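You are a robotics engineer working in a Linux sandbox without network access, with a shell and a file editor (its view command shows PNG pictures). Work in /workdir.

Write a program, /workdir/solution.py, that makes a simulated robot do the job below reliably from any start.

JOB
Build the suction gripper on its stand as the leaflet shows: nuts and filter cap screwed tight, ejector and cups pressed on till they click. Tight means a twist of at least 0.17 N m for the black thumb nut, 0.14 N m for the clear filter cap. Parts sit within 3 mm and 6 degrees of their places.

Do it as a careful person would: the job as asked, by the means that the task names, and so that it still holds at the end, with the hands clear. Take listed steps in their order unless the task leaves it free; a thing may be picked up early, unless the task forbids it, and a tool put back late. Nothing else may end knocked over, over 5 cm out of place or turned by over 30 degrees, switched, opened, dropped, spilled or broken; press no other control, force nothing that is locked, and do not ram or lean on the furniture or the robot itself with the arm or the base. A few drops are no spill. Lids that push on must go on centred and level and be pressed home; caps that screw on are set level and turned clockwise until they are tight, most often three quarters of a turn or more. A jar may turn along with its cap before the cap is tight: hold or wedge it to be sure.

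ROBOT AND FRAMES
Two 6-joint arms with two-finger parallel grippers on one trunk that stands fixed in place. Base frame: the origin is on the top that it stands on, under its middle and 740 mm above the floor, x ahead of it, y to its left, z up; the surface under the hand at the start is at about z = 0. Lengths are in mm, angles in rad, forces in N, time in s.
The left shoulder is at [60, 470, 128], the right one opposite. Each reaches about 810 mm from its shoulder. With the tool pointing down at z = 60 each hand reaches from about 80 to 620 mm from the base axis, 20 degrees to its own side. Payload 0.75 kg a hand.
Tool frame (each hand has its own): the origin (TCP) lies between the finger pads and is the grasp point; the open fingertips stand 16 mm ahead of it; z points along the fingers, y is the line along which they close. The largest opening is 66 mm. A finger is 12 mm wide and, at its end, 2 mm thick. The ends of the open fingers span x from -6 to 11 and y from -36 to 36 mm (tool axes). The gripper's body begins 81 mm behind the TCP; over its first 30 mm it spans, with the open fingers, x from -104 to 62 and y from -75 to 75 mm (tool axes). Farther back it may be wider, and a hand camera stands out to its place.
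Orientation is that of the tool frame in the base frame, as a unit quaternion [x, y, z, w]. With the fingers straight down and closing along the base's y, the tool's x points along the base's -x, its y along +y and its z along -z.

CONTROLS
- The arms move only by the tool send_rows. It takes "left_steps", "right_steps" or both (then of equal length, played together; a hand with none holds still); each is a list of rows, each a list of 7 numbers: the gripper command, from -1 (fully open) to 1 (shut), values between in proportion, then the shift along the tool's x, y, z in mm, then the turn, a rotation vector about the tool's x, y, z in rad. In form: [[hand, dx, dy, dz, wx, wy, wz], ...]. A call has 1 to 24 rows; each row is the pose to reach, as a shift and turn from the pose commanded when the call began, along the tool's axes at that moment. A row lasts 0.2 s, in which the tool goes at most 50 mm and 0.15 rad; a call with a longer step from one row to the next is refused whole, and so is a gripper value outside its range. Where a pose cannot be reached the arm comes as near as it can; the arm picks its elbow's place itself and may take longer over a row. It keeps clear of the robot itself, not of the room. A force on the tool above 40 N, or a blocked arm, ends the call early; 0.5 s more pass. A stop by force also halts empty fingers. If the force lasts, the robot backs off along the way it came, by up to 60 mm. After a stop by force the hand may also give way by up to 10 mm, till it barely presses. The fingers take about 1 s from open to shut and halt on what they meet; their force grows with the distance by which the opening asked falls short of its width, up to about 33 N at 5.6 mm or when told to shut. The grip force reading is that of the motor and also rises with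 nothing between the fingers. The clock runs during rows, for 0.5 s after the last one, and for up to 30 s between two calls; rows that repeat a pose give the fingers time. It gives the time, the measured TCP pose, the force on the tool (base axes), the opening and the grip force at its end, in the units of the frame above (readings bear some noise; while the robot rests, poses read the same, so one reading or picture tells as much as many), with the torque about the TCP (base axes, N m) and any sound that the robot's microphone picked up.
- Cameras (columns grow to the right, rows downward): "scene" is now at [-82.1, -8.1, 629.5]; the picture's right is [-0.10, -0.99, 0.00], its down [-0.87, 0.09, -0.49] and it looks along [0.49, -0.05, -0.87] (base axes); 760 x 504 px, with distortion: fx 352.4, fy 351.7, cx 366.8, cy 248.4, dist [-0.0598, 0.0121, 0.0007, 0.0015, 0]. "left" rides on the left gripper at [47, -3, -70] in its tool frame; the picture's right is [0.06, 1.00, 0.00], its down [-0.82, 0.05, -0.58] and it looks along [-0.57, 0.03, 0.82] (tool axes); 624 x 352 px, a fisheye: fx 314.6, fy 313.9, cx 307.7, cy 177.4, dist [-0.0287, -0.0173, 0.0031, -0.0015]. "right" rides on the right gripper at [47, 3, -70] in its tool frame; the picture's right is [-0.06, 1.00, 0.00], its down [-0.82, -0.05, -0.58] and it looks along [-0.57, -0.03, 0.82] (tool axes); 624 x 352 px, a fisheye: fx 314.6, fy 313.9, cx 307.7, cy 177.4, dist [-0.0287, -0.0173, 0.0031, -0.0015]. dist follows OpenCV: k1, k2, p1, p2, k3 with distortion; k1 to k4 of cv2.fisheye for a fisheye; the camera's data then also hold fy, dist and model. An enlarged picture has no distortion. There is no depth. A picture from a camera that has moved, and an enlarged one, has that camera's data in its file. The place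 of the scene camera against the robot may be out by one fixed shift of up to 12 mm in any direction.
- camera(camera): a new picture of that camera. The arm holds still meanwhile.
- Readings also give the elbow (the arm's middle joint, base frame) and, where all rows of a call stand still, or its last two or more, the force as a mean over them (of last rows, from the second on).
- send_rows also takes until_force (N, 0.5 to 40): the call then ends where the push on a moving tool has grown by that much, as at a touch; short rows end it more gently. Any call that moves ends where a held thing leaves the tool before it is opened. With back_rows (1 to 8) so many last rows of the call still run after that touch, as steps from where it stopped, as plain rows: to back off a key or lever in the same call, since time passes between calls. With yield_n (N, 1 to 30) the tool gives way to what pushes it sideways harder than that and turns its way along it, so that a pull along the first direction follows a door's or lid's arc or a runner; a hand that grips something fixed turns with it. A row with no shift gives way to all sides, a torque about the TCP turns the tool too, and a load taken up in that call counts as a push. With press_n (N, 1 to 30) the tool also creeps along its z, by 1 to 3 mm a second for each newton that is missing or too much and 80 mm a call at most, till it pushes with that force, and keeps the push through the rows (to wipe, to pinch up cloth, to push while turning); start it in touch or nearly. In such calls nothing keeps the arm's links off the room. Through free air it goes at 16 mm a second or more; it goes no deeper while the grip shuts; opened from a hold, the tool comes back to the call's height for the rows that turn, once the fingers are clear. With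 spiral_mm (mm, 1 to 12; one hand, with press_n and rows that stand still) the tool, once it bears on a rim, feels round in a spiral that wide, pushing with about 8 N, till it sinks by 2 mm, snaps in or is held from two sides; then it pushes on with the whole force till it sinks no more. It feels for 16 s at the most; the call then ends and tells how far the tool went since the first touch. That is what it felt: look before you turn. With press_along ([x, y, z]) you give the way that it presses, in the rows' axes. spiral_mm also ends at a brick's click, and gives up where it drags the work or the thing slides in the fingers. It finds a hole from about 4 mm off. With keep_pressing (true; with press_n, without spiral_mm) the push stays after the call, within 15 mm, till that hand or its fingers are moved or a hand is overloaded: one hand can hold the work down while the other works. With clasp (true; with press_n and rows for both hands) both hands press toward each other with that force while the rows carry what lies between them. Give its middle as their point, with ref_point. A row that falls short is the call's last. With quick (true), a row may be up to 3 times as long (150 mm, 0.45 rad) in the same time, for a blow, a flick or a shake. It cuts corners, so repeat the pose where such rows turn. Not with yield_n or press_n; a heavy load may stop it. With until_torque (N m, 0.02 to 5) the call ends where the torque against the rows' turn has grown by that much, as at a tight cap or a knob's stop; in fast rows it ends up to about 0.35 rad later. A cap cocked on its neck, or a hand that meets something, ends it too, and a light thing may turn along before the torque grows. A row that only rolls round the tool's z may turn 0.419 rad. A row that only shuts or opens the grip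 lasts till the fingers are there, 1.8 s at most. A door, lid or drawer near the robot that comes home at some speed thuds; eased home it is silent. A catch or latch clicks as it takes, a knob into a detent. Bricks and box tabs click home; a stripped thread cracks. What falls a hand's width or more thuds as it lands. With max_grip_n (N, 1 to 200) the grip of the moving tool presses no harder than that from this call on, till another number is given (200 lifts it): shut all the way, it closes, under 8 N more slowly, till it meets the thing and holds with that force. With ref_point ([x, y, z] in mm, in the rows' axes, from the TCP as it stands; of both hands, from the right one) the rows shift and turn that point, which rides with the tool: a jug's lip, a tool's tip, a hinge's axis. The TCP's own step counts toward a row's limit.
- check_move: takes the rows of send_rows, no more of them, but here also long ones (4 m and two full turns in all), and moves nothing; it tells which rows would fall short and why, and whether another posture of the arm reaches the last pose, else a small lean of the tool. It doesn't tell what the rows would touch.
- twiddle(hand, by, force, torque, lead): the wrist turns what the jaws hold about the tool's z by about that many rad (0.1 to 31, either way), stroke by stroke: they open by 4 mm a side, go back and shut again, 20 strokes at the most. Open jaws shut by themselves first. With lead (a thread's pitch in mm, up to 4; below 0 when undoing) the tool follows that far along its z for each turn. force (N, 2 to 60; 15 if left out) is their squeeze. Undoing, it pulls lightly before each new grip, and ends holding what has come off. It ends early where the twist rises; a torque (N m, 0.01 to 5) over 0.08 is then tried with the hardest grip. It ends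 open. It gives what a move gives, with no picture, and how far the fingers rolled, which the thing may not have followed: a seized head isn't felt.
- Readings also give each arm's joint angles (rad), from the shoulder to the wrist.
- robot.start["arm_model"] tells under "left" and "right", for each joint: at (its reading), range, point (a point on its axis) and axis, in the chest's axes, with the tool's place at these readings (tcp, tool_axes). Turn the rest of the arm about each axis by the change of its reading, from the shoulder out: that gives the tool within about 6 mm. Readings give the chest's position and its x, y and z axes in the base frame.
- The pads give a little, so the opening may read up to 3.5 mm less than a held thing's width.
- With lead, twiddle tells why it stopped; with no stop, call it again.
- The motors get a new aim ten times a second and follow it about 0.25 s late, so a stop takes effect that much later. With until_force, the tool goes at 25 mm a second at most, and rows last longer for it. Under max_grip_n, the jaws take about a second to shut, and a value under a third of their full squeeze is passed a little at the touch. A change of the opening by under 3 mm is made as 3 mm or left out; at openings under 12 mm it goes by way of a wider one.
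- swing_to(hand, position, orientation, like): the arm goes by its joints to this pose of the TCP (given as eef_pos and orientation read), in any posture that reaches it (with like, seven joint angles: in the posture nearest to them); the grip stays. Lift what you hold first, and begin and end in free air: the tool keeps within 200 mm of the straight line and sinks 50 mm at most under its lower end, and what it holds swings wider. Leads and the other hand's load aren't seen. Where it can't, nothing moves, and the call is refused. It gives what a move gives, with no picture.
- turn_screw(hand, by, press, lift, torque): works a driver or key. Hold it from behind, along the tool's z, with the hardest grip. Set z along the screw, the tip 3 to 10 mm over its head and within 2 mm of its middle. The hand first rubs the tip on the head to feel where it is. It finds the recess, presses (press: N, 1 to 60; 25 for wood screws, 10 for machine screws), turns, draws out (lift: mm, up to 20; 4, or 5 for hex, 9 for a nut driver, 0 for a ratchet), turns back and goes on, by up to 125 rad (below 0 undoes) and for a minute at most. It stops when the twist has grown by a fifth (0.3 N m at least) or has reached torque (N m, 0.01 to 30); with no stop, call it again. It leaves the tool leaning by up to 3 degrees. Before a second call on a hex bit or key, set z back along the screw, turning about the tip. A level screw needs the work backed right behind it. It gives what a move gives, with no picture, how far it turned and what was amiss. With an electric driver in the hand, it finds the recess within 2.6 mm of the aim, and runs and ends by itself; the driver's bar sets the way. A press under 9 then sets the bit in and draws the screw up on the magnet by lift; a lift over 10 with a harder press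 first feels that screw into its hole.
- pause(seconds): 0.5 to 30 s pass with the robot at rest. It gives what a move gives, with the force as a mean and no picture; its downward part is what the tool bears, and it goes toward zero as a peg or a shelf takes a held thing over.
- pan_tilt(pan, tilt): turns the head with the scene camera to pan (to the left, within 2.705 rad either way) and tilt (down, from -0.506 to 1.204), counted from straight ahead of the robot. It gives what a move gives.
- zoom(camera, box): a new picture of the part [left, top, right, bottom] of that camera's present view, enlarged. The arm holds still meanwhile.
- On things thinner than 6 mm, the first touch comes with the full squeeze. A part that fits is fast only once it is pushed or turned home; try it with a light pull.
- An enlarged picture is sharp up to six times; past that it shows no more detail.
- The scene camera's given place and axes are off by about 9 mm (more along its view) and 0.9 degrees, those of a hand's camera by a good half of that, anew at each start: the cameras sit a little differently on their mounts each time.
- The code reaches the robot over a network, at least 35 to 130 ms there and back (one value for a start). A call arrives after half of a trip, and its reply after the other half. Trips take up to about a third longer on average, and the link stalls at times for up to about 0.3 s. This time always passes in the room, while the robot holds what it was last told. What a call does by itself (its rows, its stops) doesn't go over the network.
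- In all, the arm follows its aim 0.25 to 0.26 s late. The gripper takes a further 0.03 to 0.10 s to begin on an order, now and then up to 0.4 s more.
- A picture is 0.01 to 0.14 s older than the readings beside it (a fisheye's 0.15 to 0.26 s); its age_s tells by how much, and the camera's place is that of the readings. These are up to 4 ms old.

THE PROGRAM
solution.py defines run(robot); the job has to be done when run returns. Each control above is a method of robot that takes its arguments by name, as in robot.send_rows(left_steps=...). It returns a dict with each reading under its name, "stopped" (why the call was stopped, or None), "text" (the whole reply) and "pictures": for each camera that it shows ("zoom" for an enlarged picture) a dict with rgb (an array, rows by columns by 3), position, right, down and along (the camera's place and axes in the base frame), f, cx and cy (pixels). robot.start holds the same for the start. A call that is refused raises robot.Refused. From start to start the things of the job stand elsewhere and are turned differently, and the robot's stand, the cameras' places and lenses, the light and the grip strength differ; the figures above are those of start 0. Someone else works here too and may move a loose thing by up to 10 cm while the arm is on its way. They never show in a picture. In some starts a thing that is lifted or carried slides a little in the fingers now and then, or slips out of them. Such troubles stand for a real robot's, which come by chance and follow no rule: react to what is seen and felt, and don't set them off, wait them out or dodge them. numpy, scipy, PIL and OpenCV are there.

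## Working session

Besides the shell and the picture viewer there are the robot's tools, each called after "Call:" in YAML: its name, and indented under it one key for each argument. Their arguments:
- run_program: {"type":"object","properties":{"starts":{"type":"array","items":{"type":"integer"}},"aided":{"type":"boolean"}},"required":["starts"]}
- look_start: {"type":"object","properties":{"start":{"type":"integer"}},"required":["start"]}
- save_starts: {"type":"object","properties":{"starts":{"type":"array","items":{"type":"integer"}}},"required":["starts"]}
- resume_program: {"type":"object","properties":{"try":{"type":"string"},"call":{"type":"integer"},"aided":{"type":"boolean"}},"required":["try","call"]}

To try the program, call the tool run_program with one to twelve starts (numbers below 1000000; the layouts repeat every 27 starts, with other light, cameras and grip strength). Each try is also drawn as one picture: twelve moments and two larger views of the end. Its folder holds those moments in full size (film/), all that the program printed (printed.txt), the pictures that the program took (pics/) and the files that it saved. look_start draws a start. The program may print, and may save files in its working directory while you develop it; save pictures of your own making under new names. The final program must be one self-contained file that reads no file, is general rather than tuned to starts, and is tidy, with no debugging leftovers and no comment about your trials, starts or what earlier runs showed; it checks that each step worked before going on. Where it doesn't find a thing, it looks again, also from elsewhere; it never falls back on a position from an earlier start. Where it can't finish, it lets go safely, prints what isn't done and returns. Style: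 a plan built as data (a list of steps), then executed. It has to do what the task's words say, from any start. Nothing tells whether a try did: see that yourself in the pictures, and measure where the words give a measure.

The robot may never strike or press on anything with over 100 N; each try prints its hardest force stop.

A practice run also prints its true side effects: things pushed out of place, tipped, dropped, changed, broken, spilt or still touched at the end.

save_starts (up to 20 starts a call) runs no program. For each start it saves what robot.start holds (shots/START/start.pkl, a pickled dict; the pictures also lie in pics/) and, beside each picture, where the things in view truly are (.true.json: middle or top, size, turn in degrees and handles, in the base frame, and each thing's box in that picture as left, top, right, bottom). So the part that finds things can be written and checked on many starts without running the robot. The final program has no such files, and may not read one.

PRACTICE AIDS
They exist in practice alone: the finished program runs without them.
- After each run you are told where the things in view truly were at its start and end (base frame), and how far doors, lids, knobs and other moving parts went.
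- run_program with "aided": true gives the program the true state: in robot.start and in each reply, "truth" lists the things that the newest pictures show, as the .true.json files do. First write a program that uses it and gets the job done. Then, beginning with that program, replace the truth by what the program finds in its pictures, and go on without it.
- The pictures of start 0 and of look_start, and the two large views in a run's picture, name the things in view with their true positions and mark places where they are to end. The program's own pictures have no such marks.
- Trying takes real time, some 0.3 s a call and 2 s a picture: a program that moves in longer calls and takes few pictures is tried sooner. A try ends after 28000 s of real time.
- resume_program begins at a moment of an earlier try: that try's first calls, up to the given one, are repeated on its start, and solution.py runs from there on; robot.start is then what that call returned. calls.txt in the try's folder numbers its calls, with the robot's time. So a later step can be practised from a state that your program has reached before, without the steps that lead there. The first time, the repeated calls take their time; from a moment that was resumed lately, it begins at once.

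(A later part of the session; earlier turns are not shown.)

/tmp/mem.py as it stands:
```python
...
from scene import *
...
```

```bash
cd /workdir; cat src/50_cell.py
```

```text
# ---------------------------------------------------------------- looking and handling

HEAD_TILT = 1.15
STAND_OFFS = ((20, 110, 0.0), (20, 150, 1.5), (110, 130, 2.5))
PARKS = {"left": frame(FINGERS_DOWN, (380, 430, 250)), "right": frame(FINGERS_DOWN, (380, -400, 250))}
VANTAGES = {"left": ((250, 250, 130, 0), (250, 120, 140, -60), (250, 60, 140, -120)),
            "right": ((250, -300, 130, 0), (250, -120, 140, 60), (230, -60, 130, 120))}


class Cell:
    """The robot at its bench: what it knows, and the skills that the steps are made of."""

    def __init__(self, robot):
        self.robot, self.bench = robot, Bench()
        self.arms = [Arm(robot, name) for name in SHOULDERS]
        self.head, self.failures, self.last_place = None, [], SHARED_SPOT

    def travel(self, arm, pose):
        """Bring the tool to a true pose by a clear way; the other arm makes room first."""
        for other in self.arms:
            if other is not arm and self.off_park(other) > 60:
                self.park(other)
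        self.move(arm, pose)

    def move(self, arm, pose):
        if norm(gap(pose, arm.pose()) * [1, 1, 1, 100, 100, 100]) > 120:
            arm.fix = np.eye(4)
        corners = route(self.bench.relief([arm.part]), arm, arm.joints, pose)
        arm.bear_for(raised(pose, -25))
        reply = arm.come_down(corners, 28 if arm.part else 40)
        note('  move', arm.name, 'cost', _DEV['cost'], pose[:3, 3].round(), deg6(gap(arm.pose(), pose)))  #DEV
        if reply["stopped"] or norm(arm.pose()[:3, 3] - pose[:3, 3]) > 30:
            raise Trouble(f"the {arm.name} arm fell short: {reply['stopped']}")

    def park(self, arm):
        self.move(arm, PARKS[arm.name])

    @staticmethod
    def off_park(arm):
        return norm(gap(arm.pose(), PARKS[arm.name])[:3])

    def head_picture(self):
        """The whole bench, stitched from enlargements of the head camera's view."""
        lens = self.robot.start["pictures"]["scene"]
        size = np.array(lens["rgb"].shape[1::-1])
        tile, centre = np.round(0.68 * lens["f"] * size / size[0]), np.array([lens["cx"], lens["cy"]])
        pictures = []
        for middle in itertools.product((-0.53, 0.05, 0.62), (-0.31, -0.02, 0.26)):
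            corner = np.clip(np.round(centre + lens["f"] * np.array(middle) - tile / 2), 0, size - tile)
            box = np.r_[corner, corner + tile].astype(int).tolist()
            pictures.append(self.robot.zoom(camera="scene", box=box)["pictures"]["zoom"])
        return stitched(pictures)

    def survey(self, hints=()):
        """Park the arms and bring the map up to date with the head camera; hints are things that may be there."""
        bench = self.bench
        for arm in self.arms:
            if self.off_park(arm) > 30:
                self.park(arm)
        if self.head is None:
            self.robot.pan_tilt(pan=0.0, tilt=HEAD_TILT)
            view = self.first_sight(self.head_picture())
        else:
            view = View(self.head_picture(), *self.head)
        bench.update(view, hints)
        note('survey', [(t.kind.name, round(t.score, 2), t.middle.round().tolist()) for t in bench.things if not t.fitted])  #DEV
        show(view, bench.bodies(), 'survey')  #DEV
        return view

    def first_sight(self, picture):
        """Find where the head camera truly is, from the arms' bases and the large things on the bench."""
        bench, bases = self.bench, self.bench.fixtures[:2]
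        balance = View(picture, np.eye(4)).white_balance()
        view = View(picture, camera_pose(picture), balance)
        locate(view, bases, view, stiffness((11, 11, 14, 0.7, 0.7, 0.7)))
        bench.trace(view)
        bench.find(view, [kind for kind in KINDS.values() if not kind.small])
        for reaches in ((6, 4, 2), (4, 2)):
            free = {body: tied(body, (20, 20, 0.05, 0.02, 0.02, 3)) for body in bench.landmarks()}
            fit([view], bench.landmarks() + bases, free | {view: stiffness((12, 12, 12, 1, 1, 1))}, reaches=reaches)
        bench.trace(view)
        for keeper in bench.named("keeper"):
            bench.fixtures.append(Body(KEEPER_REST, raised(keeper.pose, -keeper.kind.lift)))
        for stand in bench.named("stand"):
            stand.fitted = True
        self.head = view.pose, balance
        return view

    def calibrate(self, arm):
        """Learn the arm's errors from pictures of the bench taken in several postures."""
        arm.grip, mounted, sightings = -1.0, False, 0
        for x, y, z, yaw in VANTAGES[arm.name]:
            self.travel(arm, frame(rot_z(yaw * DEGREE) @ FINGERS_DOWN, (x, y, z)))
            mounted = mounted or arm.calibrate()
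            sightings += mounted and self.localise(arm, arm.look(WIDE))
        if sightings < 2:
            raise Trouble(f"the {arm.name} hand's camera couldn't be placed")

    def localise(self, arm, view, anchors=()):
        """Correct the arm's pose by the large things in the picture, above all by the anchors."""
        others, fingers, fix = self.bench.bodies([arm.part]), view.riders, arm.fix
        guess = view.pose  #DEV
        arm.fix = np.eye(4)
        view.pose = arm.pose() @ arm.mount
        if arm.part:
            view.riders = [*fingers, Body(arm.part.shape, inverse(arm.mount) @ arm.hold)]
        loose = [body for body in self.bench.landmarks() if body in others and body not in anchors
                 and view.holds(view.project(apply(body.pose, body.shape.dots)), -60).mean() > 0.1]
        result = 0.0
        if loose or anchors:
            information = np.linalg.inv(arm.camera_doubt()[1])
            result, information = locate(view, [*anchors, *loose], view, information, others, loose)
        note('  localise', result, ''.join(b.kind.name[0] for b in (*anchors, *loose)), deg6(gap(view.pose @ inverse(arm.mount), arm.pose())))  #DEV
        if result > FAIR_SCORE:
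            arm.learn(view.pose, information)
        else:
            arm.fix = fix
        view.pose, view.riders = arm.pose() @ arm.mount, fingers
        if arm.part:
            arm.part.pose = arm.pose() @ arm.hold
        return result > FAIR_SCORE

    def refind(self, view, thing, spreads):
        """Fit a thing that is about where it is thought to be. Returns whether it is there."""
        start = thing.pose
        thing.score = pursue(view, thing, spreads, np.eye(3), self.bench.bodies(), FAIR_SCORE)
        thing.pose = thing.kind.like(thing.pose, start) if thing.score > POOR_SCORE else start
        note('  refind', thing.kind.name, _DEV['tries'], np.r_[thing.middle - apply(start, thing.shape.middle), deg6(gap(thing.pose, start))[3:]], true(thing))  #DEV
        show(view, [b for b in self.bench.bodies() if b is thing or norm(b.middle - thing.middle) < 200], thing.kind.name)  #DEV
        return thing.score > POOR_SCORE

    def spot(self, view, thing):
        """Find a loose thing again; where it isn't clearly as it was, try all the ways in which it may rest."""
        turn, start = 140 / thing.shape.radius, thing.pose
        self.refind(view, thing, [(2.5, 2.5, 0.8, turn / 8, turn / 8, turn), (6, 6, 1.2, turn / 8, turn / 8, 2 * turn)])
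        known, reach = self.bench.bodies([thing]), thing.shape.radius + 30
        for rare in (False, True):
            steady = thing.kind.steady(thing.pose)
            if thing.score < (FAIR_SCORE if rare else GOOD_SCORE) or not steady:
                rivals = self.bench.candidates(view, thing.kind, known, thing.middle, reach, rare)
                if rare:
                    rivals.append(leaning := Thing(thing.kind, start))
                    leaning.score = pursue(view, leaning, [thing.kind.leaning], np.eye(3), known, 0) - 0.08
                for rival in rivals:
                    if rival.score > max(thing.score + 0.06 * steady, FAIR_SCORE):
                        note('  rival', rival.score, rival.middle - thing.middle, angle_between(rival.pose[:3, 2], thing.pose[:3, 2]), true(rival))  #DEV
                        thing.pose, thing.score = thing.kind.like(rival.pose, start), rival.score
        if thing.score < POOR_SCORE:
            thing.lost = True
            self.bench.mistrust(thing)
            raise Trouble(f"the {thing.kind.name} isn't where it was")

    def measure(self, arm, view):
        """Find how the part sits in the fingers: follow its sketch, or else fit its drawing and sketch it anew.

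        Returns whether it was seen.
        """
        part, tool, turn = arm.part, arm.pose(), 40 / arm.part.shape.radius
        spreads = [(1.2, 0.4, 1.2, turn / 3, turn, turn / 3), (3, 0.4, 3, turn / 3, 2 * turn, turn / 3),
                   (4, 0.6, 4, turn / 2, 8 * turn, turn / 2)]
        if arm.sketch and abs(arm.opening - arm.sketched_at) < 1.5:
            trace, best = Body(arm.sketch, part.pose), arm.sketch.score
            unmoved = score(view, trace)
            result = pursue(view, trace, spreads, tool[:3, :3], (), 0.88 * best)
            if result > 0.72 * best:
                was = part.pose  #DEV
                if result > unmoved + 0.05 * best:
                    part.pose, arm.hold = trace.pose, inverse(tool) @ trace.pose
                note('  follow', part.kind.name, unmoved / best, np.array(_DEV['tries']) / best * 100, deg6(gap(part.pose, was)) if part.pose is not was else '', arm.opening)  #DEV
                show(view, [b for b in self.bench.bodies() if norm(b.middle - part.middle) < 200], 'held')  #DEV
                return True
            note('  sketch lost', unmoved / best, np.array(_DEV['tries']) / best * 100)  #DEV
        across, others = arm.hold[1, :3], self.bench.bodies([part])
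        squashed = part.kind.soft and arm.opening < 0.85 * np.ptp(part.shape.skin @ across)
        bodies = [Body(shape, part.pose) for shape in [part.shape] + [Squashed(part.shape, across)] * bool(squashed)]
        results = [pursue(view, body, spreads, tool[:3, :3], others, FAIR_SCORE) for body in bodies]
        body, seen = bodies[np.argmax(results)], max(results) > POOR_SCORE
        was = part.pose  #DEV
        body.pose = part.pose = part.kind.like(body.pose, part.pose) if seen else part.pose
        note('  held', part.kind.name, np.array(results) * 100, np.r_[part.middle - apply(was, part.shape.middle), deg6(gap(part.pose, was))[3:]], true(part))  #DEV
        show(view, [b for b in self.bench.bodies() if norm(b.middle - part.middle) < 200], part.kind.name)  #DEV
        arm.hold, arm.sketch, arm.sketched_at = inverse(tool) @ part.pose, Sketch(view, body), arm.opening
        return seen

    def pick(self, move):
        """Grip the thing as planned. Returns False, with nothing gripped, if it lies otherwise than was thought."""
        arm, thing = move.arm, move.thing
        note(' plan', arm.name, thing.kind.name, move.cost, thing.middle.round(), 'final' if move.final else move.destination[:3, 3].round(), 'w', move.hold.width, 'tilts', [round(np.degrees(np.arccos(-(p @ move.grip)[2, 2].clip(-1, 1)))) for p in (thing.pose, move.destination)])  #DEV
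        if np.isinf(move.cost):
            thing.lost = True
            raise Trouble(f"there is no way to get hold of the {thing.kind.name}")
        planned = thing.pose @ move.grip
        opening = best_opening(self.bench.relief([thing]), planned, move.hold.width)
        arm.grip = grip_for(opening)
        try:
            self.travel(arm, raised(planned, HOVER))
        except NoWay:
            self.failures.append(planned)
            return False
        height = min(thing.skin[:, 2].max() - planned[2, 3] + FINGERTIPS + 9, 42)
        for attempt in range(4):
            view = arm.look(CLOSE if attempt else WIDE)
            if not attempt:
                self.localise(arm, view)
            self.spot(view, thing)
            tool = thing.pose @ move.grip
            if norm(gap(tool, planned) * [1, 1, 1, 30, 30, 30]) > 6 + 3 * attempt:
                return False
            if attempt and norm(gap(tool, arm.pose())[:2]) < 1.5:
                break
            arm.settle(raised(tool, height), within=1.0)
        arm.glide(tool)
        note('  at grip', deg6(gap(arm.pose(), tool)))  #DEV
        arm.set_opening(0, max_grip_n=SOFT_GRIP if thing.kind.soft else FULL_GRIP)
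        note('  shut', arm.opening, deg6(gap(arm.pose(), tool)))  #DEV
        if not -(8 if thing.kind.soft else 4) < arm.opening - move.hold.width < 4:
            self.failures.append(planned)
            self.bench.mistrust(thing)
            arm.set_opening(opening)
            raise Trouble(f"the fingers didn't close on the {thing.kind.name} as they should")
        arm.take(thing, move.hold.point, move.grip[:3, 1])
        self.measure(arm, arm.look(CLOSE))
        return True

    def let_go(self, arm, rest):
        """Open the fingers as far as there is room and rise, leaving the part to rest at this pose."""
        part, arm.part = arm.part, None
        part.pose = rest
        arm.set_opening(best_opening(self.bench.relief([part]), arm.pose(), arm.opening + 1.5))
        arm.rise(HOVER, 10)

    def set_down(self, arm, destination):
        """Put the held part on the bench at this pose, and see how it has come to rest."""
        part = arm.part
        self.travel(arm, raised(destination @ inverse(arm.hold), 35))
        self.localise(arm, arm.look(WIDE))
        self.measure(arm, arm.look(CLOSE))
        arm.settle(raised(part.kind.like(destination, part.pose) @ inverse(arm.hold), 8), within=2.0)
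        arm.lower((arm.pose() @ arm.hold)[2, 3] - destination[2, 3])
        pose = arm.pose() @ arm.hold
        self.let_go(arm, frame(part.kind.like(destination, pose)[:3, :3], np.r_[pose[:2, 3], destination[2, 3]]))
        self.spot(arm.look(CLOSE), part)

    def put_aside(self, arm):
        """Put the held part back, or down on a bare place if that suits the hand better."""
        part, relief = arm.part, self.bench.relief([arm.part])
        spins = [frame(rot_z(2 * np.pi * k / part.kind.folds)) for k in range(part.kind.folds)]
        rests = part.kind.rests if part.kind.small else []
        poses = [pose @ spin for pose in relay_poses(self.bench, relief, part.kind, rests) for spin in spins]
        poses = np.array(poses + [part.origin] * bool(not poses or part.origin[2, 3] < STAND_TOP))
        costs = tool_costs(relief, [arm], poses @ inverse(arm.hold), np.full(len(poses), arm.opening))[0]
        self.set_down(arm, poses[costs.argmin()])

    def withdraw(self, arm):
        """Rise straight up till the hand is clear of the work; empty fingers open a little first."""
        if arm.pose()[2, 3] < 130:
            if not arm.part and arm.grip > grip_for(arm.opening - 3):
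                arm.set_opening(arm.opening + 12)
            pose = arm.pose()
            rises = [rise for rise in (155 - pose[2, 3], 45, 25) if in_range(arm.solve(raised(pose, rise)))]
            if rises:
                arm.rise(rises[0])

    def recover(self, hints=()):
        """Empty the hands, and look at the whole bench again."""
        self.last_place = max(self.arms, key=self.off_park).pose()[:2, 3]
        for arm in self.arms:
            self.withdraw(arm)
            if arm.part:
                self.put_aside(arm)
        self.survey(hints)

    def stand_down(self):
        """Empty the hands and park them; a part for which no place is found is set down where it is."""
        with contextlib.suppress(Trouble, self.robot.Refused, ValueError):
            self.recover()
        for arm in self.arms:
            with contextlib.suppress(Trouble, self.robot.Refused):
                if arm.part:
                    arm.lower(arm.part.skin[:, 2].min())
                    self.let_go(arm, arm.pose() @ arm.hold)

    def hover(self, spot):
        """Bring an open hand's camera over this spot. Returns its arm, or None if neither gets there and back."""
        relief = self.bench.relief()
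        ways = np.array([(yaw * DEGREE, *way) for yaw in range(0, 360, 30) for way in STAND_OFFS])
        tools = np.array([shift(*spot[:2], z) @ frame(rot_z(yaw) @ FINGERS_DOWN) @ shift(x) for yaw, x, z, _ in ways])
        costs = 3 * tool_costs(relief, self.arms, tools, np.full(len(tools), 52.0), headroom=0)
        side, best = np.unravel_index((costs + np.cos(ways[:, 0]) / 2 + ways[:, 3]).argmin(), costs.shape)
        if costs.min() < 8:
            with contextlib.suppress(NoWay):
                arm = self.arms[side]
                arm.grip = -1.0
                route(relief, arm, arm.solve(tools[best]), PARKS[arm.name])
                self.travel(arm, tools[best])
                return arm
        return None

    def search(self, kind, hints=()):
        """Look for one more thing of this kind with the hand cameras: at each lead, and near the last trouble.

        If none is left to go on with, look all over the bench.
        """
        bench, known, visited = self.bench, len(self.bench.named(kind.name)), []
        grid = list(level_grid((260, 0, 0), 480, 160).reshape(-1, 3))
        grid.sort(key=lambda spot: norm(spot[:2] - self.last_place))
        while len(bench.named(kind.name)) == known and len(visited) < (5 if bench.loose(kind.name) else 50):
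            leads = [lead.middle for lead in sorted(bench.leads, key=bench.credit, reverse=True) if lead.kind is kind]
            spots = [spot for spot in leads + grid
                     if bench.inset(spot) > 15 and all(norm((spot - other)[:2]) > 50 for other in visited)]
            if not spots:
                break
            visited.append(spots[0])
            note('  search', spots[0].round(), len(leads))  #DEV
            if arm := self.hover(spots[0]):
                self.localise(arm, wide := arm.look(WIDE))
                for view in (arm.look(CLOSE), wide):
                    bench.find(view, [kind], hints, middle=spots[0], reach=160)
                    show(view, bench.bodies(), 'search%d' % view.f)  #DEV
        if not bench.loose(kind.name):
            raise Trouble(f"no {kind.name} is to be seen")

    def line_up(self, arm, seat, anchors, heights):
        """Bring the held part straight over its seat, at each of these heights in turn."""
        part = arm.part
        for attempt in range(len(heights) + 3):
            view = arm.look(CLOSE)
            self.localise(arm, view, anchors)
            self.measure(arm, view)
            home = part.kind.like(seat, part.pose)
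            miss = gap(part.pose, home)
            note('  line up', deg6(miss), true(part, anchors[0]))  #DEV
            if norm(miss[3:]) > 20 * DEGREE:
                raise Trouble(f"the {part.kind.name} has turned in the fingers")
            if attempt >= len(heights) and norm(miss * np.r_[1, 1, 0, [part.shape.radius / 2] * 3]) < 1.1:
                break
            arm.settle(raised(home @ inverse(arm.hold), heights[min(attempt, len(heights) - 1)]))
```

```bash
cd /workdir; cat src/45_grips.py
```

```text
# ---------------------------------------------------------------- ways to hold the parts, and routes to their seats

PAD_X = 3.0
HOVER = 55.0
PLAYS = ((7.0, 0.0), (4.5, 0.2), (2.5, 1.8))
CROWDING = ((16, 0.1), (10, 0.3), (6, 0.8), (4, 2.0), (2, 5.0), (0, np.inf))
RELAY_COST, POOR_SIGHT_COST, COLLISION = 3.5, 4.0, 40.0
ROUTE_ENDS = 10
SHARED_SPOT = np.array([170.0, 0.0])

# A hold: the point between the pads, how far it lies along the tool's z, the part's width there, the turn that lays
# the part's y along the line on which the fingers close, their greatest lean about that line (degrees), a cost, and
# whether it is firm enough to fit the part.
Hold = collections.namedtuple("Hold", "point depth width turn lean cost fits", defaults=[True])
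ACROSS, FLAT, ENDS = np.eye(3), rot_z(np.pi / 2), rot_x(np.pi / 2)
HOLDS = {
    "manifold": [Hold((0, 0, 10), 11.5, 56, ACROSS, 30, 0),
                 *[Hold((x, 0, 10), 11.5, 56, ACROSS, 15, 4) for x in (-22, 22)]],
    "plunger": [Hold((0, 0, 36), 6, 9.6, ACROSS, 180, 0), Hold((0, 0, 29), 12.5, 10, ACROSS, 180, 1.5),
                Hold((0, 0, 29), 14.4, 10, ACROSS, 60, 2), Hold((0, 0, 47), 10, 10, ACROSS, 30, 2),
                Hold((0, 0, 27.5), 13.5, 55, ENDS, 0, 6),
                *[Hold((0, 0, z), 14, 10, ACROSS, 180, 3, False) for z in (6, 22, 33, 43)]],
    "keeper": [Hold((0, 0, 4), 11, 52, ACROSS, 30, 0), Hold((0, 0, 4), 14, 52, ACROSS, 8, 2)],
    "nut": [Hold((0, 0, 10), 9.5, 23.4, ACROSS, 180, 0), Hold((0, 0, 10.5), 13, 23.4, ACROSS, 180, 0.9),
            Hold((0, 0, 7), 13, 23.4, ACROSS, 180, 1.5), Hold((0, 0, 7.5), 9, 15, ENDS, 0, 1),
            Hold((0, 0, 7.5), 15, 15, ENDS, 0, 4, False)],
    "filter": [Hold((0, 0, 13), 8, 14, ACROSS, 180, 0), Hold((0, 0, 13), 13, 14, ACROSS, 180, 1),
               Hold((0, 0, 11), 12, 22, ENDS, 0, 2), Hold((0, 0, 11), 15, 22, ENDS, 0, 4, False),
               *[Hold((0, 0, z), 14, 14, ACROSS, 180, 3, False) for z in (4, 18)]],
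    "cap": [Hold((0, 0, 23), 6, 31.6, ACROSS, 180, 0), Hold((0, 0, 24), 12, 31.6, ACROSS, 180, 0.8),
            Hold((0, 0, 18), 6, 36, ENDS, 0, 2)],
    "ejector": [Hold((0, 0, 24), 8, 40, ACROSS, 180, 0), Hold((0, 0, 24), 12, 40, ACROSS, 180, 0.5),
                Hold((0, 0, 28), 10, 18, FLAT, 180, 0.3), Hold((0, 7, 28), 11, 56, ENDS, 180, 3)],
    "cup": [Hold((0, 0, 17), 8, 21, ACROSS, 180, 0), Hold((0, 0, 17), 12, 21, ACROSS, 180, 0.6),
            Hold((0, 0, 13.5), 10, 27, ENDS, 0, 2), Hold((0, 0, 13.5), 15, 27, ENDS, 0, 4, False),
            Hold((0, 0, 4), 11, 14, ACROSS, 180, 2.5, False), Hold((0, 0, 4), 14, 14, ACROSS, 180, 4, False),
            Hold((0, 0, 23), 14, 21.5, ACROSS, 180, 4, False)]}

Move = collections.namedtuple("Move", "cost arm thing hold grip destination final")


@functools.cache
def grips_of(kind):
    """Tool poses in the part's frame, by hold and by spin about its axis, and the hold that each row belongs to."""
    grips = []
    for hold in HOLDS[kind.name]:
        leans = [angle for angle in np.arange(-180, 180, 7.5) if abs(angle) <= hold.lean]
        for angle, flip in itertools.product(leans, (0, np.pi) if kind.folds == 1 or not hold.lean else (0,)):
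            turn = hold.turn @ rot_y(angle * DEGREE) @ FINGERS_DOWN @ rot_z(flip)
            grips.append((frame(turn, hold.point - turn @ (PAD_X, 0, hold.depth)), hold))
    tools, holds = zip(*grips)
    spins = np.array([frame(rot_z(2 * np.pi * k / kind.folds)) for k in range(kind.folds)])
    return spins @ np.array(tools)[:, None], holds


def crowding(relief, poses, points, wider, under):
    """For each pose, a cost that grows as its points come near what stands on the bench."""
    world = points @ poses[:, :3, :3].transpose(0, 2, 1) + poses[:, None, :3, 3]
    cells, costs = relief.cells(world), np.zeros(len(poses))
    for margin, cost in CROWDING:
        costs[(relief.grown(margin + wider)[cells] > world[..., 2] - under).any(1)] = cost
    return costs


def hand_crowding(relief, tools, opening, spare=0):
    blades, body = hand_points(round(opening))
    return np.maximum(crowding(relief, tools, blades, spare, 1.5 + spare), crowding(relief, tools, body, 6, 6 + spare))


def arm_strain(relief, arm, joints):
    """For each posture, a cost that grows near the end of the reach; infinite out of range or in collision."""
    _, elbows, wrists = arm.layout(joints)
    forearm = np.linspace(elbows, wrists, 6, axis=1)
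    blocked = (relief.at(forearm, 56) > forearm[..., 2] - 50).any(1) | ~in_range(joints)
    cramped = np.minimum(joints - JOINTS_LOW, JOINTS_HIGH - joints) / [0.2, 0.1, 0.5, 0.3, 0.3, 0.3]
    return np.where(blocked, np.inf, (np.clip(1 - cramped, 0, 1) ** 2).sum(1) * 1.5)


def opening_costs(relief, tools, width, plays=PLAYS):
    """For each play between the open fingers and the part, what it costs to have the hand at these poses."""
    return np.array([hand_crowding(relief, tools, min(width + 2 * play, WIDEST)) + cost for play, cost in plays])


def best_opening(relief, tool, width):
    return min(width + 2 * PLAYS[opening_costs(relief, tool[None], width).argmin()][0], WIDEST)


def tool_costs(relief, arms, tools, widths, plays=PLAYS[1:], headroom=HOVER):
    """What it costs each arm to come down on each of these tool poses, round parts of these widths."""
    tilt, roll = np.arccos(np.clip(-tools[:, 2, 2], -1, 1)) / (50 * DEGREE), np.abs(tools[:, 2, 1]) / DEGREE
    common = np.where((tilt < 1.25) & (roll < 22), 0.6 * tilt ** 2 + tilt ** 4 + (roll / 12) ** 2, np.inf)
    for width in set(widths):
        chosen = np.isfinite(common) & (widths == width)
        common[chosen] += opening_costs(relief, tools[chosen], width, plays).min(0)
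    costs, chosen = np.array([common] * len(arms)), np.isfinite(common)
    for row, arm in zip(costs, arms if chosen.any() else ()):
        row[chosen] += np.max([arm_strain(relief, arm, arm.solve(raised(tools[chosen], h))) for h in (0, headroom)], 0)
    return costs


def grip_costs(relief, arms, kind, pose, **options):
    """What it costs each arm to take the part at this pose by each of its grips."""
    grips, holds = grips_of(kind)
    widths = np.repeat([hold.width for hold in holds], kind.folds)
    costs = tool_costs(relief, arms, pose @ grips.reshape(-1, 4, 4), widths, **options)
    return costs.reshape(len(arms), len(holds), -1)


def fitting_costs(relief, arm, kind, seat):
    """What it costs to fit the part by each grip: it has to be firm, and a small part in clear view, not end on."""
    (grips, holds), eye, middle = grips_of(kind), arm.mount[:, 3], apply(seat, kind.shape.middle)
    end_on = grips[:, :, 2, :3] @ unit(eye[:3]) > np.cos(20 * DEGREE)
    sight_lines = np.linspace(middle, (seat @ grips @ eye)[..., :3], 21)[5:]
    hidden = (relief.at(sight_lines, 2) > sight_lines[..., 2]).any(0)
    return np.where([[hold.fits] for hold in holds], POOR_SIGHT_COST * kind.small * (end_on | hidden), np.inf)


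def relay_poses(bench, relief, kind, rests):
    """Ways to set a part down on bare places, well apart, where both arms have the best chance of reaching it."""
    grid = level_grid((240, 0, 0), 340, 10).reshape(-1, 3)
    room = np.sum([relief.at(grid, round(kind.shape.radius) + rim) < 1 for rim in (14, 30, 46, 62)], 0)
    spots = []
    for k in np.argsort(np.linalg.norm(grid[:, :2] - SHARED_SPOT, axis=1) / 70 - room):
        if len(spots) < 3 and room[k] and bench.inset(grid[k]) > 90 and all(norm(grid[k] - s) > 80 for s in spots):
            spots.append(grid[k])
    turns = [turn for rest in rests for turn in kind.turned(rest, 45)]
    return [kind.squared(shift(*spot) @ turn) for spot in spots for turn in turns]


def first_move(bench, arms, thing, seat, depth, failures, rests, direct=True):
    """The first move of the cheapest way to bring the thing to its seat: at once, or by way of these rests."""
    kind, relief = thing.kind, bench.relief([thing])
    grips, holds = grips_of(kind)
    hold_costs = np.array([hold.cost for hold in holds])
    thing.pose = raised(kind.squared(thing.pose), max(-thing.skin[:, 2].min(), 0))
    picks = grip_costs(relief, arms, kind, thing.pose) + hold_costs[:, None]
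    for tool in failures:
        misses = np.linalg.norm((thing.pose @ grips - tool)[..., :3, :] * [60, 60, 60, 1], axis=(2, 3))
        picks += 3 * np.exp(-(misses / 40) ** 2)
    ends = [seat] + (relay_poses(bench, relief, kind, rests) if rests else [])
    tables = [grip_costs(relief, arms, kind, seat, headroom=depth + 30) + fitting_costs(relief, arms[0], kind, seat)]
    tables += [grip_costs(relief, arms, kind, pose, plays=PLAYS[1:2]) for pose in ends[1:]]
    best = np.array([table.min(2) for table in tables])
    links = (best[:, None] + best[None] + hold_costs).min((2, 3)) + RELAY_COST
    onward = np.r_[0, links[1:, 0]]
    onward = np.minimum(onward, (links + onward).min(1))
    if not direct:
        onward = np.r_[np.inf, np.minimum(onward[1:], 20)]
    totals = picks.min(2) + best + onward[:, None, None]
    end, side, hold = np.unravel_index(totals.argmin(), totals.shape)
    grip, last = (grips[hold, table[side, hold].argmin()] for table in (picks, tables[end]))
    return Move(totals.min(), arms[side], thing, holds[hold], grip, ends[end] @ last @ inverse(grip), end == 0)


def best_move(bench, arms, things, seat, depth, failures, direct=True):
    """The cheapest move that brings one of these things nearer to the seat; relays are tried only at need."""
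    kind = things[0].kind
    for rests, enough in (([], RELAY_COST + 2), (kind.rests, 3 * RELAY_COST), (kind.rests + kind.odd, np.inf)):
        moves = [first_move(bench, arms, thing, seat, depth, failures, rests, direct) for thing in things]
        move = min(moves, key=lambda move: move.cost)
        if move.cost < enough:
            break
    return move


def rolled(arm, tool, angle):
    """The tool pose turned about its z, so that the arm's last joint stands at this angle."""
    return tool @ frame(rot_z(angle - arm.solve(tool)[5]))


def best_stroke(relief, arms, tool, width):
    """The arm that can turn its hand farthest at this pose, and the first and last angle of its last joint."""
    angles, strokes = np.linspace(-2.5, 2.5, 26), []
    for arm in arms:
        tools = np.array([rolled(arm, tool, angle) for angle in angles])
        costs = tool_costs(relief, [arm], tools, np.full(len(tools), width))[0]
        strokes += [(angles[b] - angles[a] - costs[a:b + 1].mean(), arm, angles[a], angles[b])
                    for a, b in itertools.combinations(range(len(angles)), 2)]
    worth, *stroke = max(strokes, key=lambda entry: entry[0])
    if np.isinf(worth):
        raise Trouble("there is no room to turn the hand")
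    return stroke


def way_costs(relief, arm, corners):
    """What each posture costs along straight stretches in joint space; a collision costs COLLISION or more."""
    joints = np.vstack([np.linspace(a, b, int(np.abs(b - a).max() / 0.04) + 2) for a, b in zip(corners, corners[1:])])
    tools = arm.layout(joints)[0]
    away = np.min([np.linalg.norm(tools[:, :2, 3] - end[:2, 3], axis=1) for end in tools[[0, -1]]], 0) > 25
    costs = 0.03 + COLLISION * np.isinf(arm_strain(relief, arm, joints))
    for spare, chosen, worst in ((0, away | True, COLLISION), (14, away, 3)):
        near = hand_crowding(relief, tools[chosen], arm.opening, spare)
        if arm.part:
            near += crowding(relief, tools[chosen] @ arm.hold, arm.part.shape.dots, spare, spare - 2)
        costs[chosen] += np.minimum(near, worst)
    return costs


def route(relief, arm, joints, pose):
    """Joint angles at the corners of the best clear way from these to a true pose: straight, higher, or by a hub."""
    start, ends, ways = arm.pose(joints), np.array([joints, arm.solve(pose)]), []
    for height in (0, 130, 180, 240, 320):
        tops = arm.solve([raised(end, max(height - end[2, 3], 0)) for end in (start, pose)])
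        tops = np.where(in_range(tops)[:, None], tops, ends)
        hub = arm.solve(frame(FINGERS_DOWN, (295, 0.6 * arm.shoulder[1], max(height, 130))))
        for hubs in ([], np.where([1, 0, 0, 0, 0, 1], tops, hub), np.where([0, 0, 0, 0, 0, 1], tops, hub)):
            corners = np.array([ends[0], tops[0], *hubs, tops[1], ends[1]])
            ways.append((way_costs(relief, arm, corners), corners[1:]))
    costs, corners = min(ways, key=lambda way: way[0].sum())
    _DEV['cost'] = costs.sum()  #DEV
    if (costs[ROUTE_ENDS:-ROUTE_ENDS] >= COLLISION).any():
        raise NoWay(f"there is no clear way for the {arm.name} arm")
    return corners
```

```bash
cd /workdir; cat src/30_views.py; cat /tmp/mem.py; cat /tmp/t23.py
```

```text
# ---------------------------------------------------------------- pictures and model fitting

BENCH_COLOUR = np.array([135.0, 152.0, 141.0])
FAINTEST_EDGE = 0.09
DRAWS = np.vstack([np.zeros(6), np.random.default_rng(0).normal(size=(3000, 6))])


def neutral(warm, cool):
    return [(0.055 + 0.6 * warm + 0.4 * cool) / 0.06, (0.13 - warm) / 0.1, (cool + 0.2) / 0.1, (0.25 - cool) / 0.1]


# Each test takes log(red / green), log(blue / green) and the log of the brightness against the bench's.
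PAINT_TESTS = {
    "red": lambda warm, cool, level: [(warm - 2 * cool - 0.6) / 0.35, (warm - 0.42) / 0.2],
    "yellow": lambda warm, cool, level: [(-0.33 - cool) / 0.25, (0.45 - warm) / 0.2, (warm + 0.08) / 0.1],
    "blue": lambda warm, cool, level: [(cool - warm - 0.4) / 0.3],
    "pink": lambda warm, cool, level: [(warm - 0.12) / 0.12, (cool + 0.02) / 0.06, (0.65 - warm) / 0.2],
    "dark": lambda warm, cool, level: [(-0.66 - level) / 0.4, (0.2 - np.abs(warm)) / 0.15, (0.2 - np.abs(cool)) / 0.15],
    "light": lambda warm, cool, level: [(level + 0.2) / 0.3, *neutral(warm, cool)],
    "grey": lambda warm, cool, level: neutral(warm, cool),
    "bench": lambda warm, cool, level: [-neutral(warm, cool)[0], (0.08 - cool) / 0.1, (cool + 0.3) / 0.1],
}


class View:
    """An enlarged (pinhole) picture, with the pose of its camera in the base frame and what rides with it."""

    def __init__(self, picture, pose, balance=(1.0, 1.0, 1.0)):
        self.rgb = picture["rgb"].astype(np.float32) * np.float32(balance)
        self.f, self.centre = picture["f"], np.array([picture["cx"], picture["cy"]])
        self.size = np.array(self.rgb.shape[1::-1])
        self.pose, self.riders = pose, []
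        self.tone = cv2.GaussianBlur(np.sqrt(self.rgb + 4), (0, 0), 0.8)
        self.maps = {}

    @property
    def covers(self):
        return [Body(rider.shape, self.pose @ rider.pose) for rider in self.riders]

    def white_balance(self):
        """The gains that give the bench top its usual colour."""
        r, g, b = colours = np.log(self.rgb[::3, ::3].reshape(-1, 3).T + 6)
        green = (g - 0.6 * r - 0.4 * b > 0.04) & (b - r < 0.35) & (g > 4.2)
        return BENCH_COLOUR / (np.exp(np.median(colours[:, green], 1)) - 6) if green.mean() > 0.05 else np.ones(3)

    def project(self, points):
        local = apply(inverse(self.pose), points)
        return local[..., :2] / np.maximum(local[..., 2:], 1e-3) * self.f + self.centre

    def rays(self, pixels):
        flat = (np.asarray(pixels, float) - self.centre) / self.f
        return np.concatenate([flat, np.ones_like(flat[..., :1])], -1) @ self.pose[:3, :3].T

    def on_level(self, pixels, z):
        rays = self.rays(pixels)
        return self.pose[:3, 3] + rays * (z - self.pose[2, 3]) / np.minimum(rays[..., 2:], -1e-3)

    def scale(self, point):
        """Pixels per mm at this point."""
        return self.f / max(apply(inverse(self.pose), point)[2], 20.0)

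    def holds(self, pixels, margin=3):
        return ((pixels > margin) & (pixels < self.size - 1 - margin)).all(-1)

    def behind(self, points, body, depth=0.0):
        """Which points the body hides, if they lay deeper by so much along their lines of sight."""
        back, eye = inverse(body.pose), self.pose[:3, 3]
        return body.shape.hides(apply(back, points + depth * unit(points - eye)), apply(back, eye))

    def share_seen(self, body, others):
        """How much of the body lies in the picture, with nothing known in front of it."""
        points = apply(body.pose, body.shape.dots)
        seen = self.holds(self.project(points))
        for other in (*others, *self.covers):
            if other is not body and seen.any():
                seen &= ~self.behind(points, other, -2.0)
        return seen.mean()

    def paint(self, name):
        """How much each pixel looks like this paint, from 0 to 1."""
        if "colour" not in self.maps:
            r, g, b = cv2.split(np.log(cv2.GaussianBlur(self.rgb, (0, 0), 1.0) + 6))
            self.maps["colour"] = r - g, b - g, (r + g + b) / 3 - np.log(BENCH_COLOUR.mean() + 6)
        if name not in self.maps:
            self.maps[name] = np.clip(np.minimum.reduce(PAINT_TESTS[name](*self.maps["colour"])) + 0.5, 0, 1)
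        return self.maps[name]

    def grain(self, blur):
        """The direction (as a doubled angle) and clarity of the edges round each pixel."""
        blur = 1.5 ** round(np.log(max(blur, 1)) / np.log(1.5))
        if "grain" not in self.maps:
            gx, gy = (cv2.Sobel(self.tone, cv2.CV_32F, a, 1 - a, scale=1 / 8) for a in (1, 0))
            xx, yy, xy = (cv2.transform(a * b, np.ones((1, 3))) for a, b in ((gx, gx), (gy, gy), (gx, gy)))
            self.maps["grain"] = np.dstack([xx - yy, 2 * xy]) / (xx + yy + 0.15 ** 2)[..., None]
        if blur not in self.maps:
            self.maps[blur] = cv2.GaussianBlur(self.maps["grain"], (0, 0), blur) * max(1, blur / 2)
        return self.maps[blur]

    def edges(self, body, others=(), step=6.0):
        """The body's edges that this view should show: local points, pixels, outward normals, paints."""
        local_eye = apply(inverse(body.pose), self.pose[:3, 3])
        spacing = max(step / self.scale(body.middle), body.shape.radius / 90)
        points, tangents, outs, paints = body.shape.edges(local_eye, spacing)
        world = apply(body.pose, points)
        pixels = self.project(world)
        keep = np.flatnonzero(self.holds(pixels))
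        keep = keep[~body.shape.hides((points + 0.25 * outs)[keep], local_eye)]
        lifted = apply(body.pose, points + 0.25 * outs)
        for other in (*others, *self.covers):
            if other is not body and len(keep):
                keep = keep[~self.behind(lifted[keep], other)]
        along = self.project(world[keep] + 0.1 * tangents[keep] @ body.pose[:3, :3].T) - pixels[keep]
        normals = unit(along[:, ::-1] * [1, -1])
        outward = ((self.project(lifted[keep]) - pixels[keep]) * normals).sum(1)
        return points[keep], pixels[keep], normals * np.where(outward < 0, -1, 1)[:, None], paints[keep]

    def sample(self, image, pixels):
        return cv2.remap(image, pixels.astype(np.float32), None, cv2.INTER_LINEAR, borderMode=cv2.BORDER_REPLICATE)

    def steps_across(self, pixels, normals, reach):
        """The three clearest steps in tone along each normal: their offsets and strengths."""
        offsets = np.arange(-reach - 2, reach + 3.0)
        line = pixels[:, None] + offsets[:, None] * normals[:, None]
        aside = (normals[:, ::-1] * [1, -1])[:, None] * 1.3
        tones = sum(self.sample(self.tone, line + k * aside) for k in (-1, 0, 1)) / 3
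        slope = np.linalg.norm(tones[:, 2:] - tones[:, :-2], axis=2) / 2
        before, middle, after = slope[:, :-2], slope[:, 1:-1], slope[:, 2:]
        peaks = np.where((middle >= before) & (middle > after), middle, 0)
        place = offsets[2:-2] + 0.5 * (before - after) / np.minimum(before - 2 * middle + after, -1e-6)
        best = np.argsort(-peaks, 1)[:, :3]
        strength = np.take_along_axis(peaks, best, 1)
        strength[(strength < FAINTEST_EDGE) | (strength < 0.25 * strength[:, :1])] = 0
        return np.take_along_axis(place, best, 1), strength


class Sketch:
    """The edges that one picture shows of a body, pinned to its shape, by which it can be followed."""

    def __init__(self, view, body):
        points, pixels, normals, _ = view.edges(body, step=3.0)
        places, strengths = view.steps_across(pixels, normals, 3) if len(points) else np.zeros((2, 0, 1))
        relative, clear = inverse(view.pose) @ body.pose, strengths[:, 0] > 0.2
        outs, tangents = (flat @ relative[:2, :3] for flat in (normals, normals[:, ::-1] * [1, -1]))
        points = points + outs * places[:, :1] * apply(relative, points)[:, 2:] / view.f
        self.marks = points[clear], tangents[clear], outs[clear], np.zeros(clear.sum(), int)
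        self.middle, self.radius = body.shape.middle, body.shape.radius
        self.score = max(score(view, Body(self, body.pose)), 0.2)

    def edges(self, eye, step):
        return self.marks

    @staticmethod
    def hides(points, eye):
        return np.zeros(len(points), bool)


def stiffness(spread):
    """Information matrix of independent spreads (mm, mm, mm, degrees, degrees, degrees)."""
    return np.diag(1 / (np.array(spread, float) * [1, 1, 1, DEGREE, DEGREE, DEGREE]) ** 2)


def fit(views, bodies, free, others=(), reaches=(10, 5, 3), anchors=None):
    """Move the free bodies and views until the bodies' edges lie on the edges in the pictures.

    free maps a body or view to the information matrix, along its own axes, that ties it to its anchor, or else
    to its present pose. Returns the joint information matrix.
    """
    movers = list(free)
    anchors = [(anchors or {}).get(mover, mover.pose) for mover in movers]
    prior = block_diag(*free.values())
    information = prior
    for reach in reaches:
        marks = []
        for view in views:
            for body in bodies:
                points, pixels, normals, _ = view.edges(body, (*bodies, *others))
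                if len(points):
                    places, strengths = view.steps_across(pixels, normals, reach)
                    levels = (pixels * normals).sum(1)[:, None] + places
                    marks.append((view, body, points, normals, levels, strengths))
        for width in np.geomspace(reach * 1.3, max(reach * 0.45, 1.4), 5):
            information = prior.copy()
            pull = prior @ np.concatenate([offset(m.pose, a) for m, a in zip(movers, anchors)])
            for view, body, points, normals, levels, strengths in marks:
                relative = inverse(view.pose) @ body.pose
                local = apply(relative, points)
                flat = local[:, :2] / local[:, 2:]
                misses = ((flat * view.f + view.centre) * normals).sum(1)[:, None] - levels
                trust = np.clip(1 - (misses / width) ** 2, 0, 1) ** 2 * np.minimum(strengths / 0.35, 1)
                pick = trust.argmax(1)[:, None]
                miss, weight = (np.take_along_axis(v, pick, 1)[:, 0] for v in (misses, trust))
                slope = np.c_[normals, -(normals * flat).sum(1)] * view.f / local[:, 2:]
                rows = np.zeros((len(points), 6 * len(movers)))
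                if body in free:
                    own, k = slope @ relative[:3, :3], 6 * movers.index(body)
                    rows[:, k:k + 6] = np.c_[own, np.cross(points, own)]
                if view in free:
                    k = 6 * movers.index(view)
                    rows[:, k:k + 6] = -np.c_[slope, np.cross(local, slope)]
                weight = weight / (0.35 * width) ** 2 * min(1, 80 / max(weight.sum(), 1))
                information += rows.T @ (rows * weight[:, None])
                pull += rows.T @ (miss * weight)
            step = -np.linalg.solve(information, pull)
            for k, mover in enumerate(movers):
                mover.pose = nudged(mover.pose, step[6 * k:6 * k + 6])
    return information


def camera_pose(picture):
    axes = np.c_[picture["right"], picture["down"], picture["along"]]
    return frame(Rotation.from_matrix(axes).as_matrix(), picture["position"])


def stitched(pictures):
    """One picture made of enlargements from a camera that stood still."""
    f = np.mean([picture["f"] for picture in pictures])
    spans = np.array([(np.array([(0, 0), p["rgb"].shape[1::-1]]) - [p["cx"], p["cy"]]) * f / p["f"] for p in pictures])
    low = spans[:, 0].min(0)
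    width, height = (spans[:, 1].max(0) - low).astype(int)
    canvas = np.zeros((height, width, 3), np.uint8)
    for picture, (corner, _) in zip(pictures, spans):
        placing = np.c_[np.eye(2) * f / picture["f"], corner - low]
        cv2.warpAffine(picture["rgb"], placing, (width, height), canvas, cv2.INTER_LINEAR, cv2.BORDER_TRANSPARENT)
    return dict(pictures[0], rgb=canvas, f=f, cx=-low[0], cy=-low[1])


def agreement(view, bodies, moves, blur, others=()):
    """For each rigid move of the bodies, how well their edges and paints agree with the picture (1 is perfect)."""
    marks = [view.edges(body, (*bodies, *others)) for body in bodies]
    points = np.vstack([apply(body.pose, mark[0]) for body, mark in zip(bodies, marks)])
    normals, paints = (np.concatenate([mark[k] for mark in marks]) for k in (2, 3))
    if len(points) < 4:
        return np.zeros(len(moves))
    seen = (inverse(view.pose) @ moves).astype(np.float32)
    local = points.astype(np.float32) @ seen[:, :3, :3].transpose(0, 2, 1) + seen[:, None, :3, 3]
    pixels = local[..., :2] / np.maximum(local[..., 2:], 1) * np.float32(view.f) + view.centre.astype(np.float32)
    weights = np.c_[normals[:, 0] ** 2 - normals[:, 1] ** 2, 2 * normals[:, 0] * normals[:, 1]].astype(np.float32)
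    lines = (np.einsum("mpk,pk->mp", view.sample(view.grain(blur), pixels), weights) * view.holds(pixels)).sum(1)
    contrast = 0
    for paint in set(paints) - {0}:
        edge, out = pixels[:, paints == paint], normals[paints == paint].astype(np.float32) * (1.5 + blur)
        inside, outside = (view.sample(view.paint(PAINTS[paint]), edge + way * out) for way in (-1, 1))
        contrast = contrast + (inside - 0.7 * outside).sum(1)
    return 0.6 * lines / (len(points) + 6) + 0.5 * contrast / ((paints > 0).sum() + 4)


def score(view, body, others=()):
    return float(agreement(view, [body], np.eye(4)[None], np.clip(0.5 * view.scale(body.middle), 1, 1.5), others)[0])


def shifts(reach, step):
    """Moves that cover a level disc."""
    marks = np.arange(-round(reach / step), round(reach / step) + 1) * step
    return np.array([shift(x, y) for x in marks for y in marks if np.hypot(x, y) <= reach + step / 2])


def tied(body, spread, axes=np.eye(3)):
    """The information matrix for a body whose middle may shift and turn by these spreads along the given axes."""
    turn = axes.T @ body.pose[:3, :3]
    lever = np.cross(np.eye(3), body.shape.middle).T
    motion = np.block([[turn, turn @ lever], [0 * turn, turn]])
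    return motion.T @ stiffness(spread) @ motion


def locate(view, bodies, mover, information, others=(), loose=()):
    """Find the pose of the mover, which is the view or the one body, within the spread that its information allows.

    Loose bodies may give a little meanwhile. Returns the bodies' agreement there, and the information then.
    """
    start, root = mover.pose, np.linalg.cholesky(np.linalg.inv(information))
    middles = np.array([body.middle for body in bodies])
    depth = max(np.linalg.norm(middles - view.pose[:3, 3], axis=1).min(), 80)
    lever = depth if mover is view else mover.shape.radius
    spread = np.linalg.norm(root * np.repeat([1, lever], 3)[:, None]) * view.f / depth / 1.5
    best, share = np.zeros(6), 1.3
    while share * spread > 2.5:
        draws = best + share * DRAWS[:3000 if share > 1 and spread > 10 else 900]
        steps = draws @ root.T
        nudges = np.tile(np.eye(4), (len(steps), 1, 1))
        nudges[:, :3, :3], nudges[:, :3, 3] = Rotation.from_rotvec(steps[:, 3:]).as_matrix(), steps[:, :3]
        moves = mover.pose @ np.linalg.inv(start @ nudges) if mover is view else start @ nudges @ inverse(mover.pose)
        scores = agreement(view, bodies, moves, np.clip(share * spread / 4, 1.5, 8), others)
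        choice = (scores - 0.003 * (draws ** 2).sum(1)).argmax()
        best, mover.pose, share = draws[choice], start @ nudges[choice], share * 0.42
    kept = {body: body.pose for body in loose}
    free = {mover: information} | {body: tied(body, (0.8, 0.8, 0.2, 0.05, 0.05, 0.25)) for body in loose}
    known = fit([view], bodies, free, others, (6, 4, 2), {mover: start})
    result = float(agreement(view, bodies, np.eye(4)[None], 1.5, others)[0])
    for body, pose in kept.items():
        body.pose = pose
    return result, np.linalg.inv(np.linalg.inv(known)[:6, :6])


def pursue(view, body, spreads, axes, others, enough):
    """Fit a body that is about where it is thought to be, within ever wider spreads till its score is enough."""
    start, tries = body.pose, []
    for spread in spreads:
        body.pose = start
        result, _ = locate(view, [body], body, tied(body, spread, axes), others)
        tries.append((result - 0.08 * enough * len(tries), result, body.pose))
        if result > enough:
            break
    _, result, body.pose = max(tries, key=lambda entry: entry[0])
    _DEV['tries'] = [round(t[1], 2) for t in tries]  #DEV
    return result
import sys,resource,tracemalloc,time; sys.path.insert(0,'/workdir/tools')
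from scene import *
m=code(); print('imports',rss())
start,calls=load_run('050_start132',False); pics=[]
for c in calls[3:12]:
    p=dict(c[3]['pictures']['zoom']); p['rgb']=cv2.imread(p['file'])[:,:,::-1].copy(); pics.append(p)
print(pics[0]['rgb'].shape,rss())
b=m.Builder.__new__(m.Builder); b.bench=m.Bench(); tracemalloc.start(); t=time.process_time()
pic=m.stitched(pics); del pics
view=b.first_sight(pic); print('first',rss(),[x>>20 for x in tracemalloc.get_traced_memory()],time.process_time()-t); tracemalloc.reset_peak()
b.bench.update(view,()); print('update',rss(),[x>>20 for x in tracemalloc.get_traced_memory()],time.process_time()-t)
print({k:(sum(x.nbytes for x in v) if isinstance(v,tuple) else v.nbytes)>>20 for k,v in view.maps.items()},view.rgb.nbytes>>20,view.tone.nbytes>>20)
print([(t.kind.name,round(t.score,3),t.middle.round(1).tolist()) for t in b.bench.things])
import sys; sys.path.insert(0,'/workdir/tools')
from scene import *
m=code(); exec(sys.argv[1])
R=Run(m,'050_start124'); b,view=R.head(800); B=b.bench
for a in b.arms: a.part=None; a.fix=np.eye(4)
for t in B.loose('cup'): t.lost=True
B.update(view,())
b.seated={m.SEATS['manifold'][0]:B.named('manifold')[0]}
print([(t.kind.name,t.pose[:3,3].round(1),np.degrees(m.heading(t.pose[:3,0])).round(1)) for t in B.things if 'tray' in t.kind.name])
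print([(t['name'],t['centre'],t['yaw']) for t in R.start['truth'] if 'holder' in t['name']])
for t in B.loose('cup'):
    kind=t.kind; rel=B.relief([t]); t.pose=m.raised(kind.squared(t.pose),max(-t.skin[:,2].min(),0))
    print(t.middle.round(1),t.pose[:3,2].round(2),t.score, [g for g in (0,2,4,6,8) if rel.at(t.skin,g).max()>5])
    grips,holds=m.grips_of(kind); picks=m.grip_costs(rel,b.arms,kind,t.pose)
    for h in m.HOLDS['cup']:
        k=[i for i,x in enumerate(holds) if x is h]
        tools=(t.pose@grips[k]).reshape(-1,4,4); tilt=np.degrees(np.arccos(-tools[:,2,2].clip(-1,1))); ok=(tilt<62)&(np.abs(tools[:,2,1])<22*m.DEGREE)
        blades,body=m.hand_points(round(h.width+5))
        cb=m.crowding(rel,tools[ok],blades,0,1.5); cB=m.crowding(rel,tools[ok],body,6,6)
        print('  ',h.point,h.depth,picks[:,k].min((1,2)),'n',ok.sum(),'blades',np.isfinite(cb).sum(),'body',np.isfinite(cB).sum(),'both',np.isfinite(cb+cB).sum())
    mv=b.plan_move([t],m.SEATS['cup'][3]); print('  ',mv.cost,mv.hold[:2])
    arm=b.arms[1]
    tools=(t.pose@grips).reshape(-1,4,4); tilt=np.degrees(np.arccos(-tools[:,2,2].clip(-1,1))); ok=(tilt<62)&(np.abs(tools[:,2,1])<22*m.DEGREE)
    W=np.repeat([h.width for h in holds],24); H=np.repeat(np.arange(len(holds)),24)
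    for i in np.flatnonzero(ok):
        blades,body=m.hand_points(round(W[i]+5)); T=tools[i][None]
        cb=m.crowding(rel,T,blades,0,1.5)[0]; cB=m.crowding(rel,T,body,6,6)[0]
        if np.isfinite(cb):
            J=arm.solve(T); J2=arm.solve(m.raised(T,55))
            print(holds[H[i]][:2],'z',T[0,:3,2].round(2),cb,cB,m.arm_strain(rel,arm,J),m.arm_strain(rel,arm,J2),J[0].round(2).tolist())
    uv=view.project(t.middle[None])[0].astype(int)
    c=np.clip(view.rgb[:,:,::-1],0,255).astype(np.uint8)[uv[1]-200:uv[1]+250,uv[0]-300:uv[0]+300]
    cv2.imwrite('/tmp/a.png',cv2.resize(c,None,fx=1.5,fy=1.5,interpolation=cv2.INTER_CUBIC))
```

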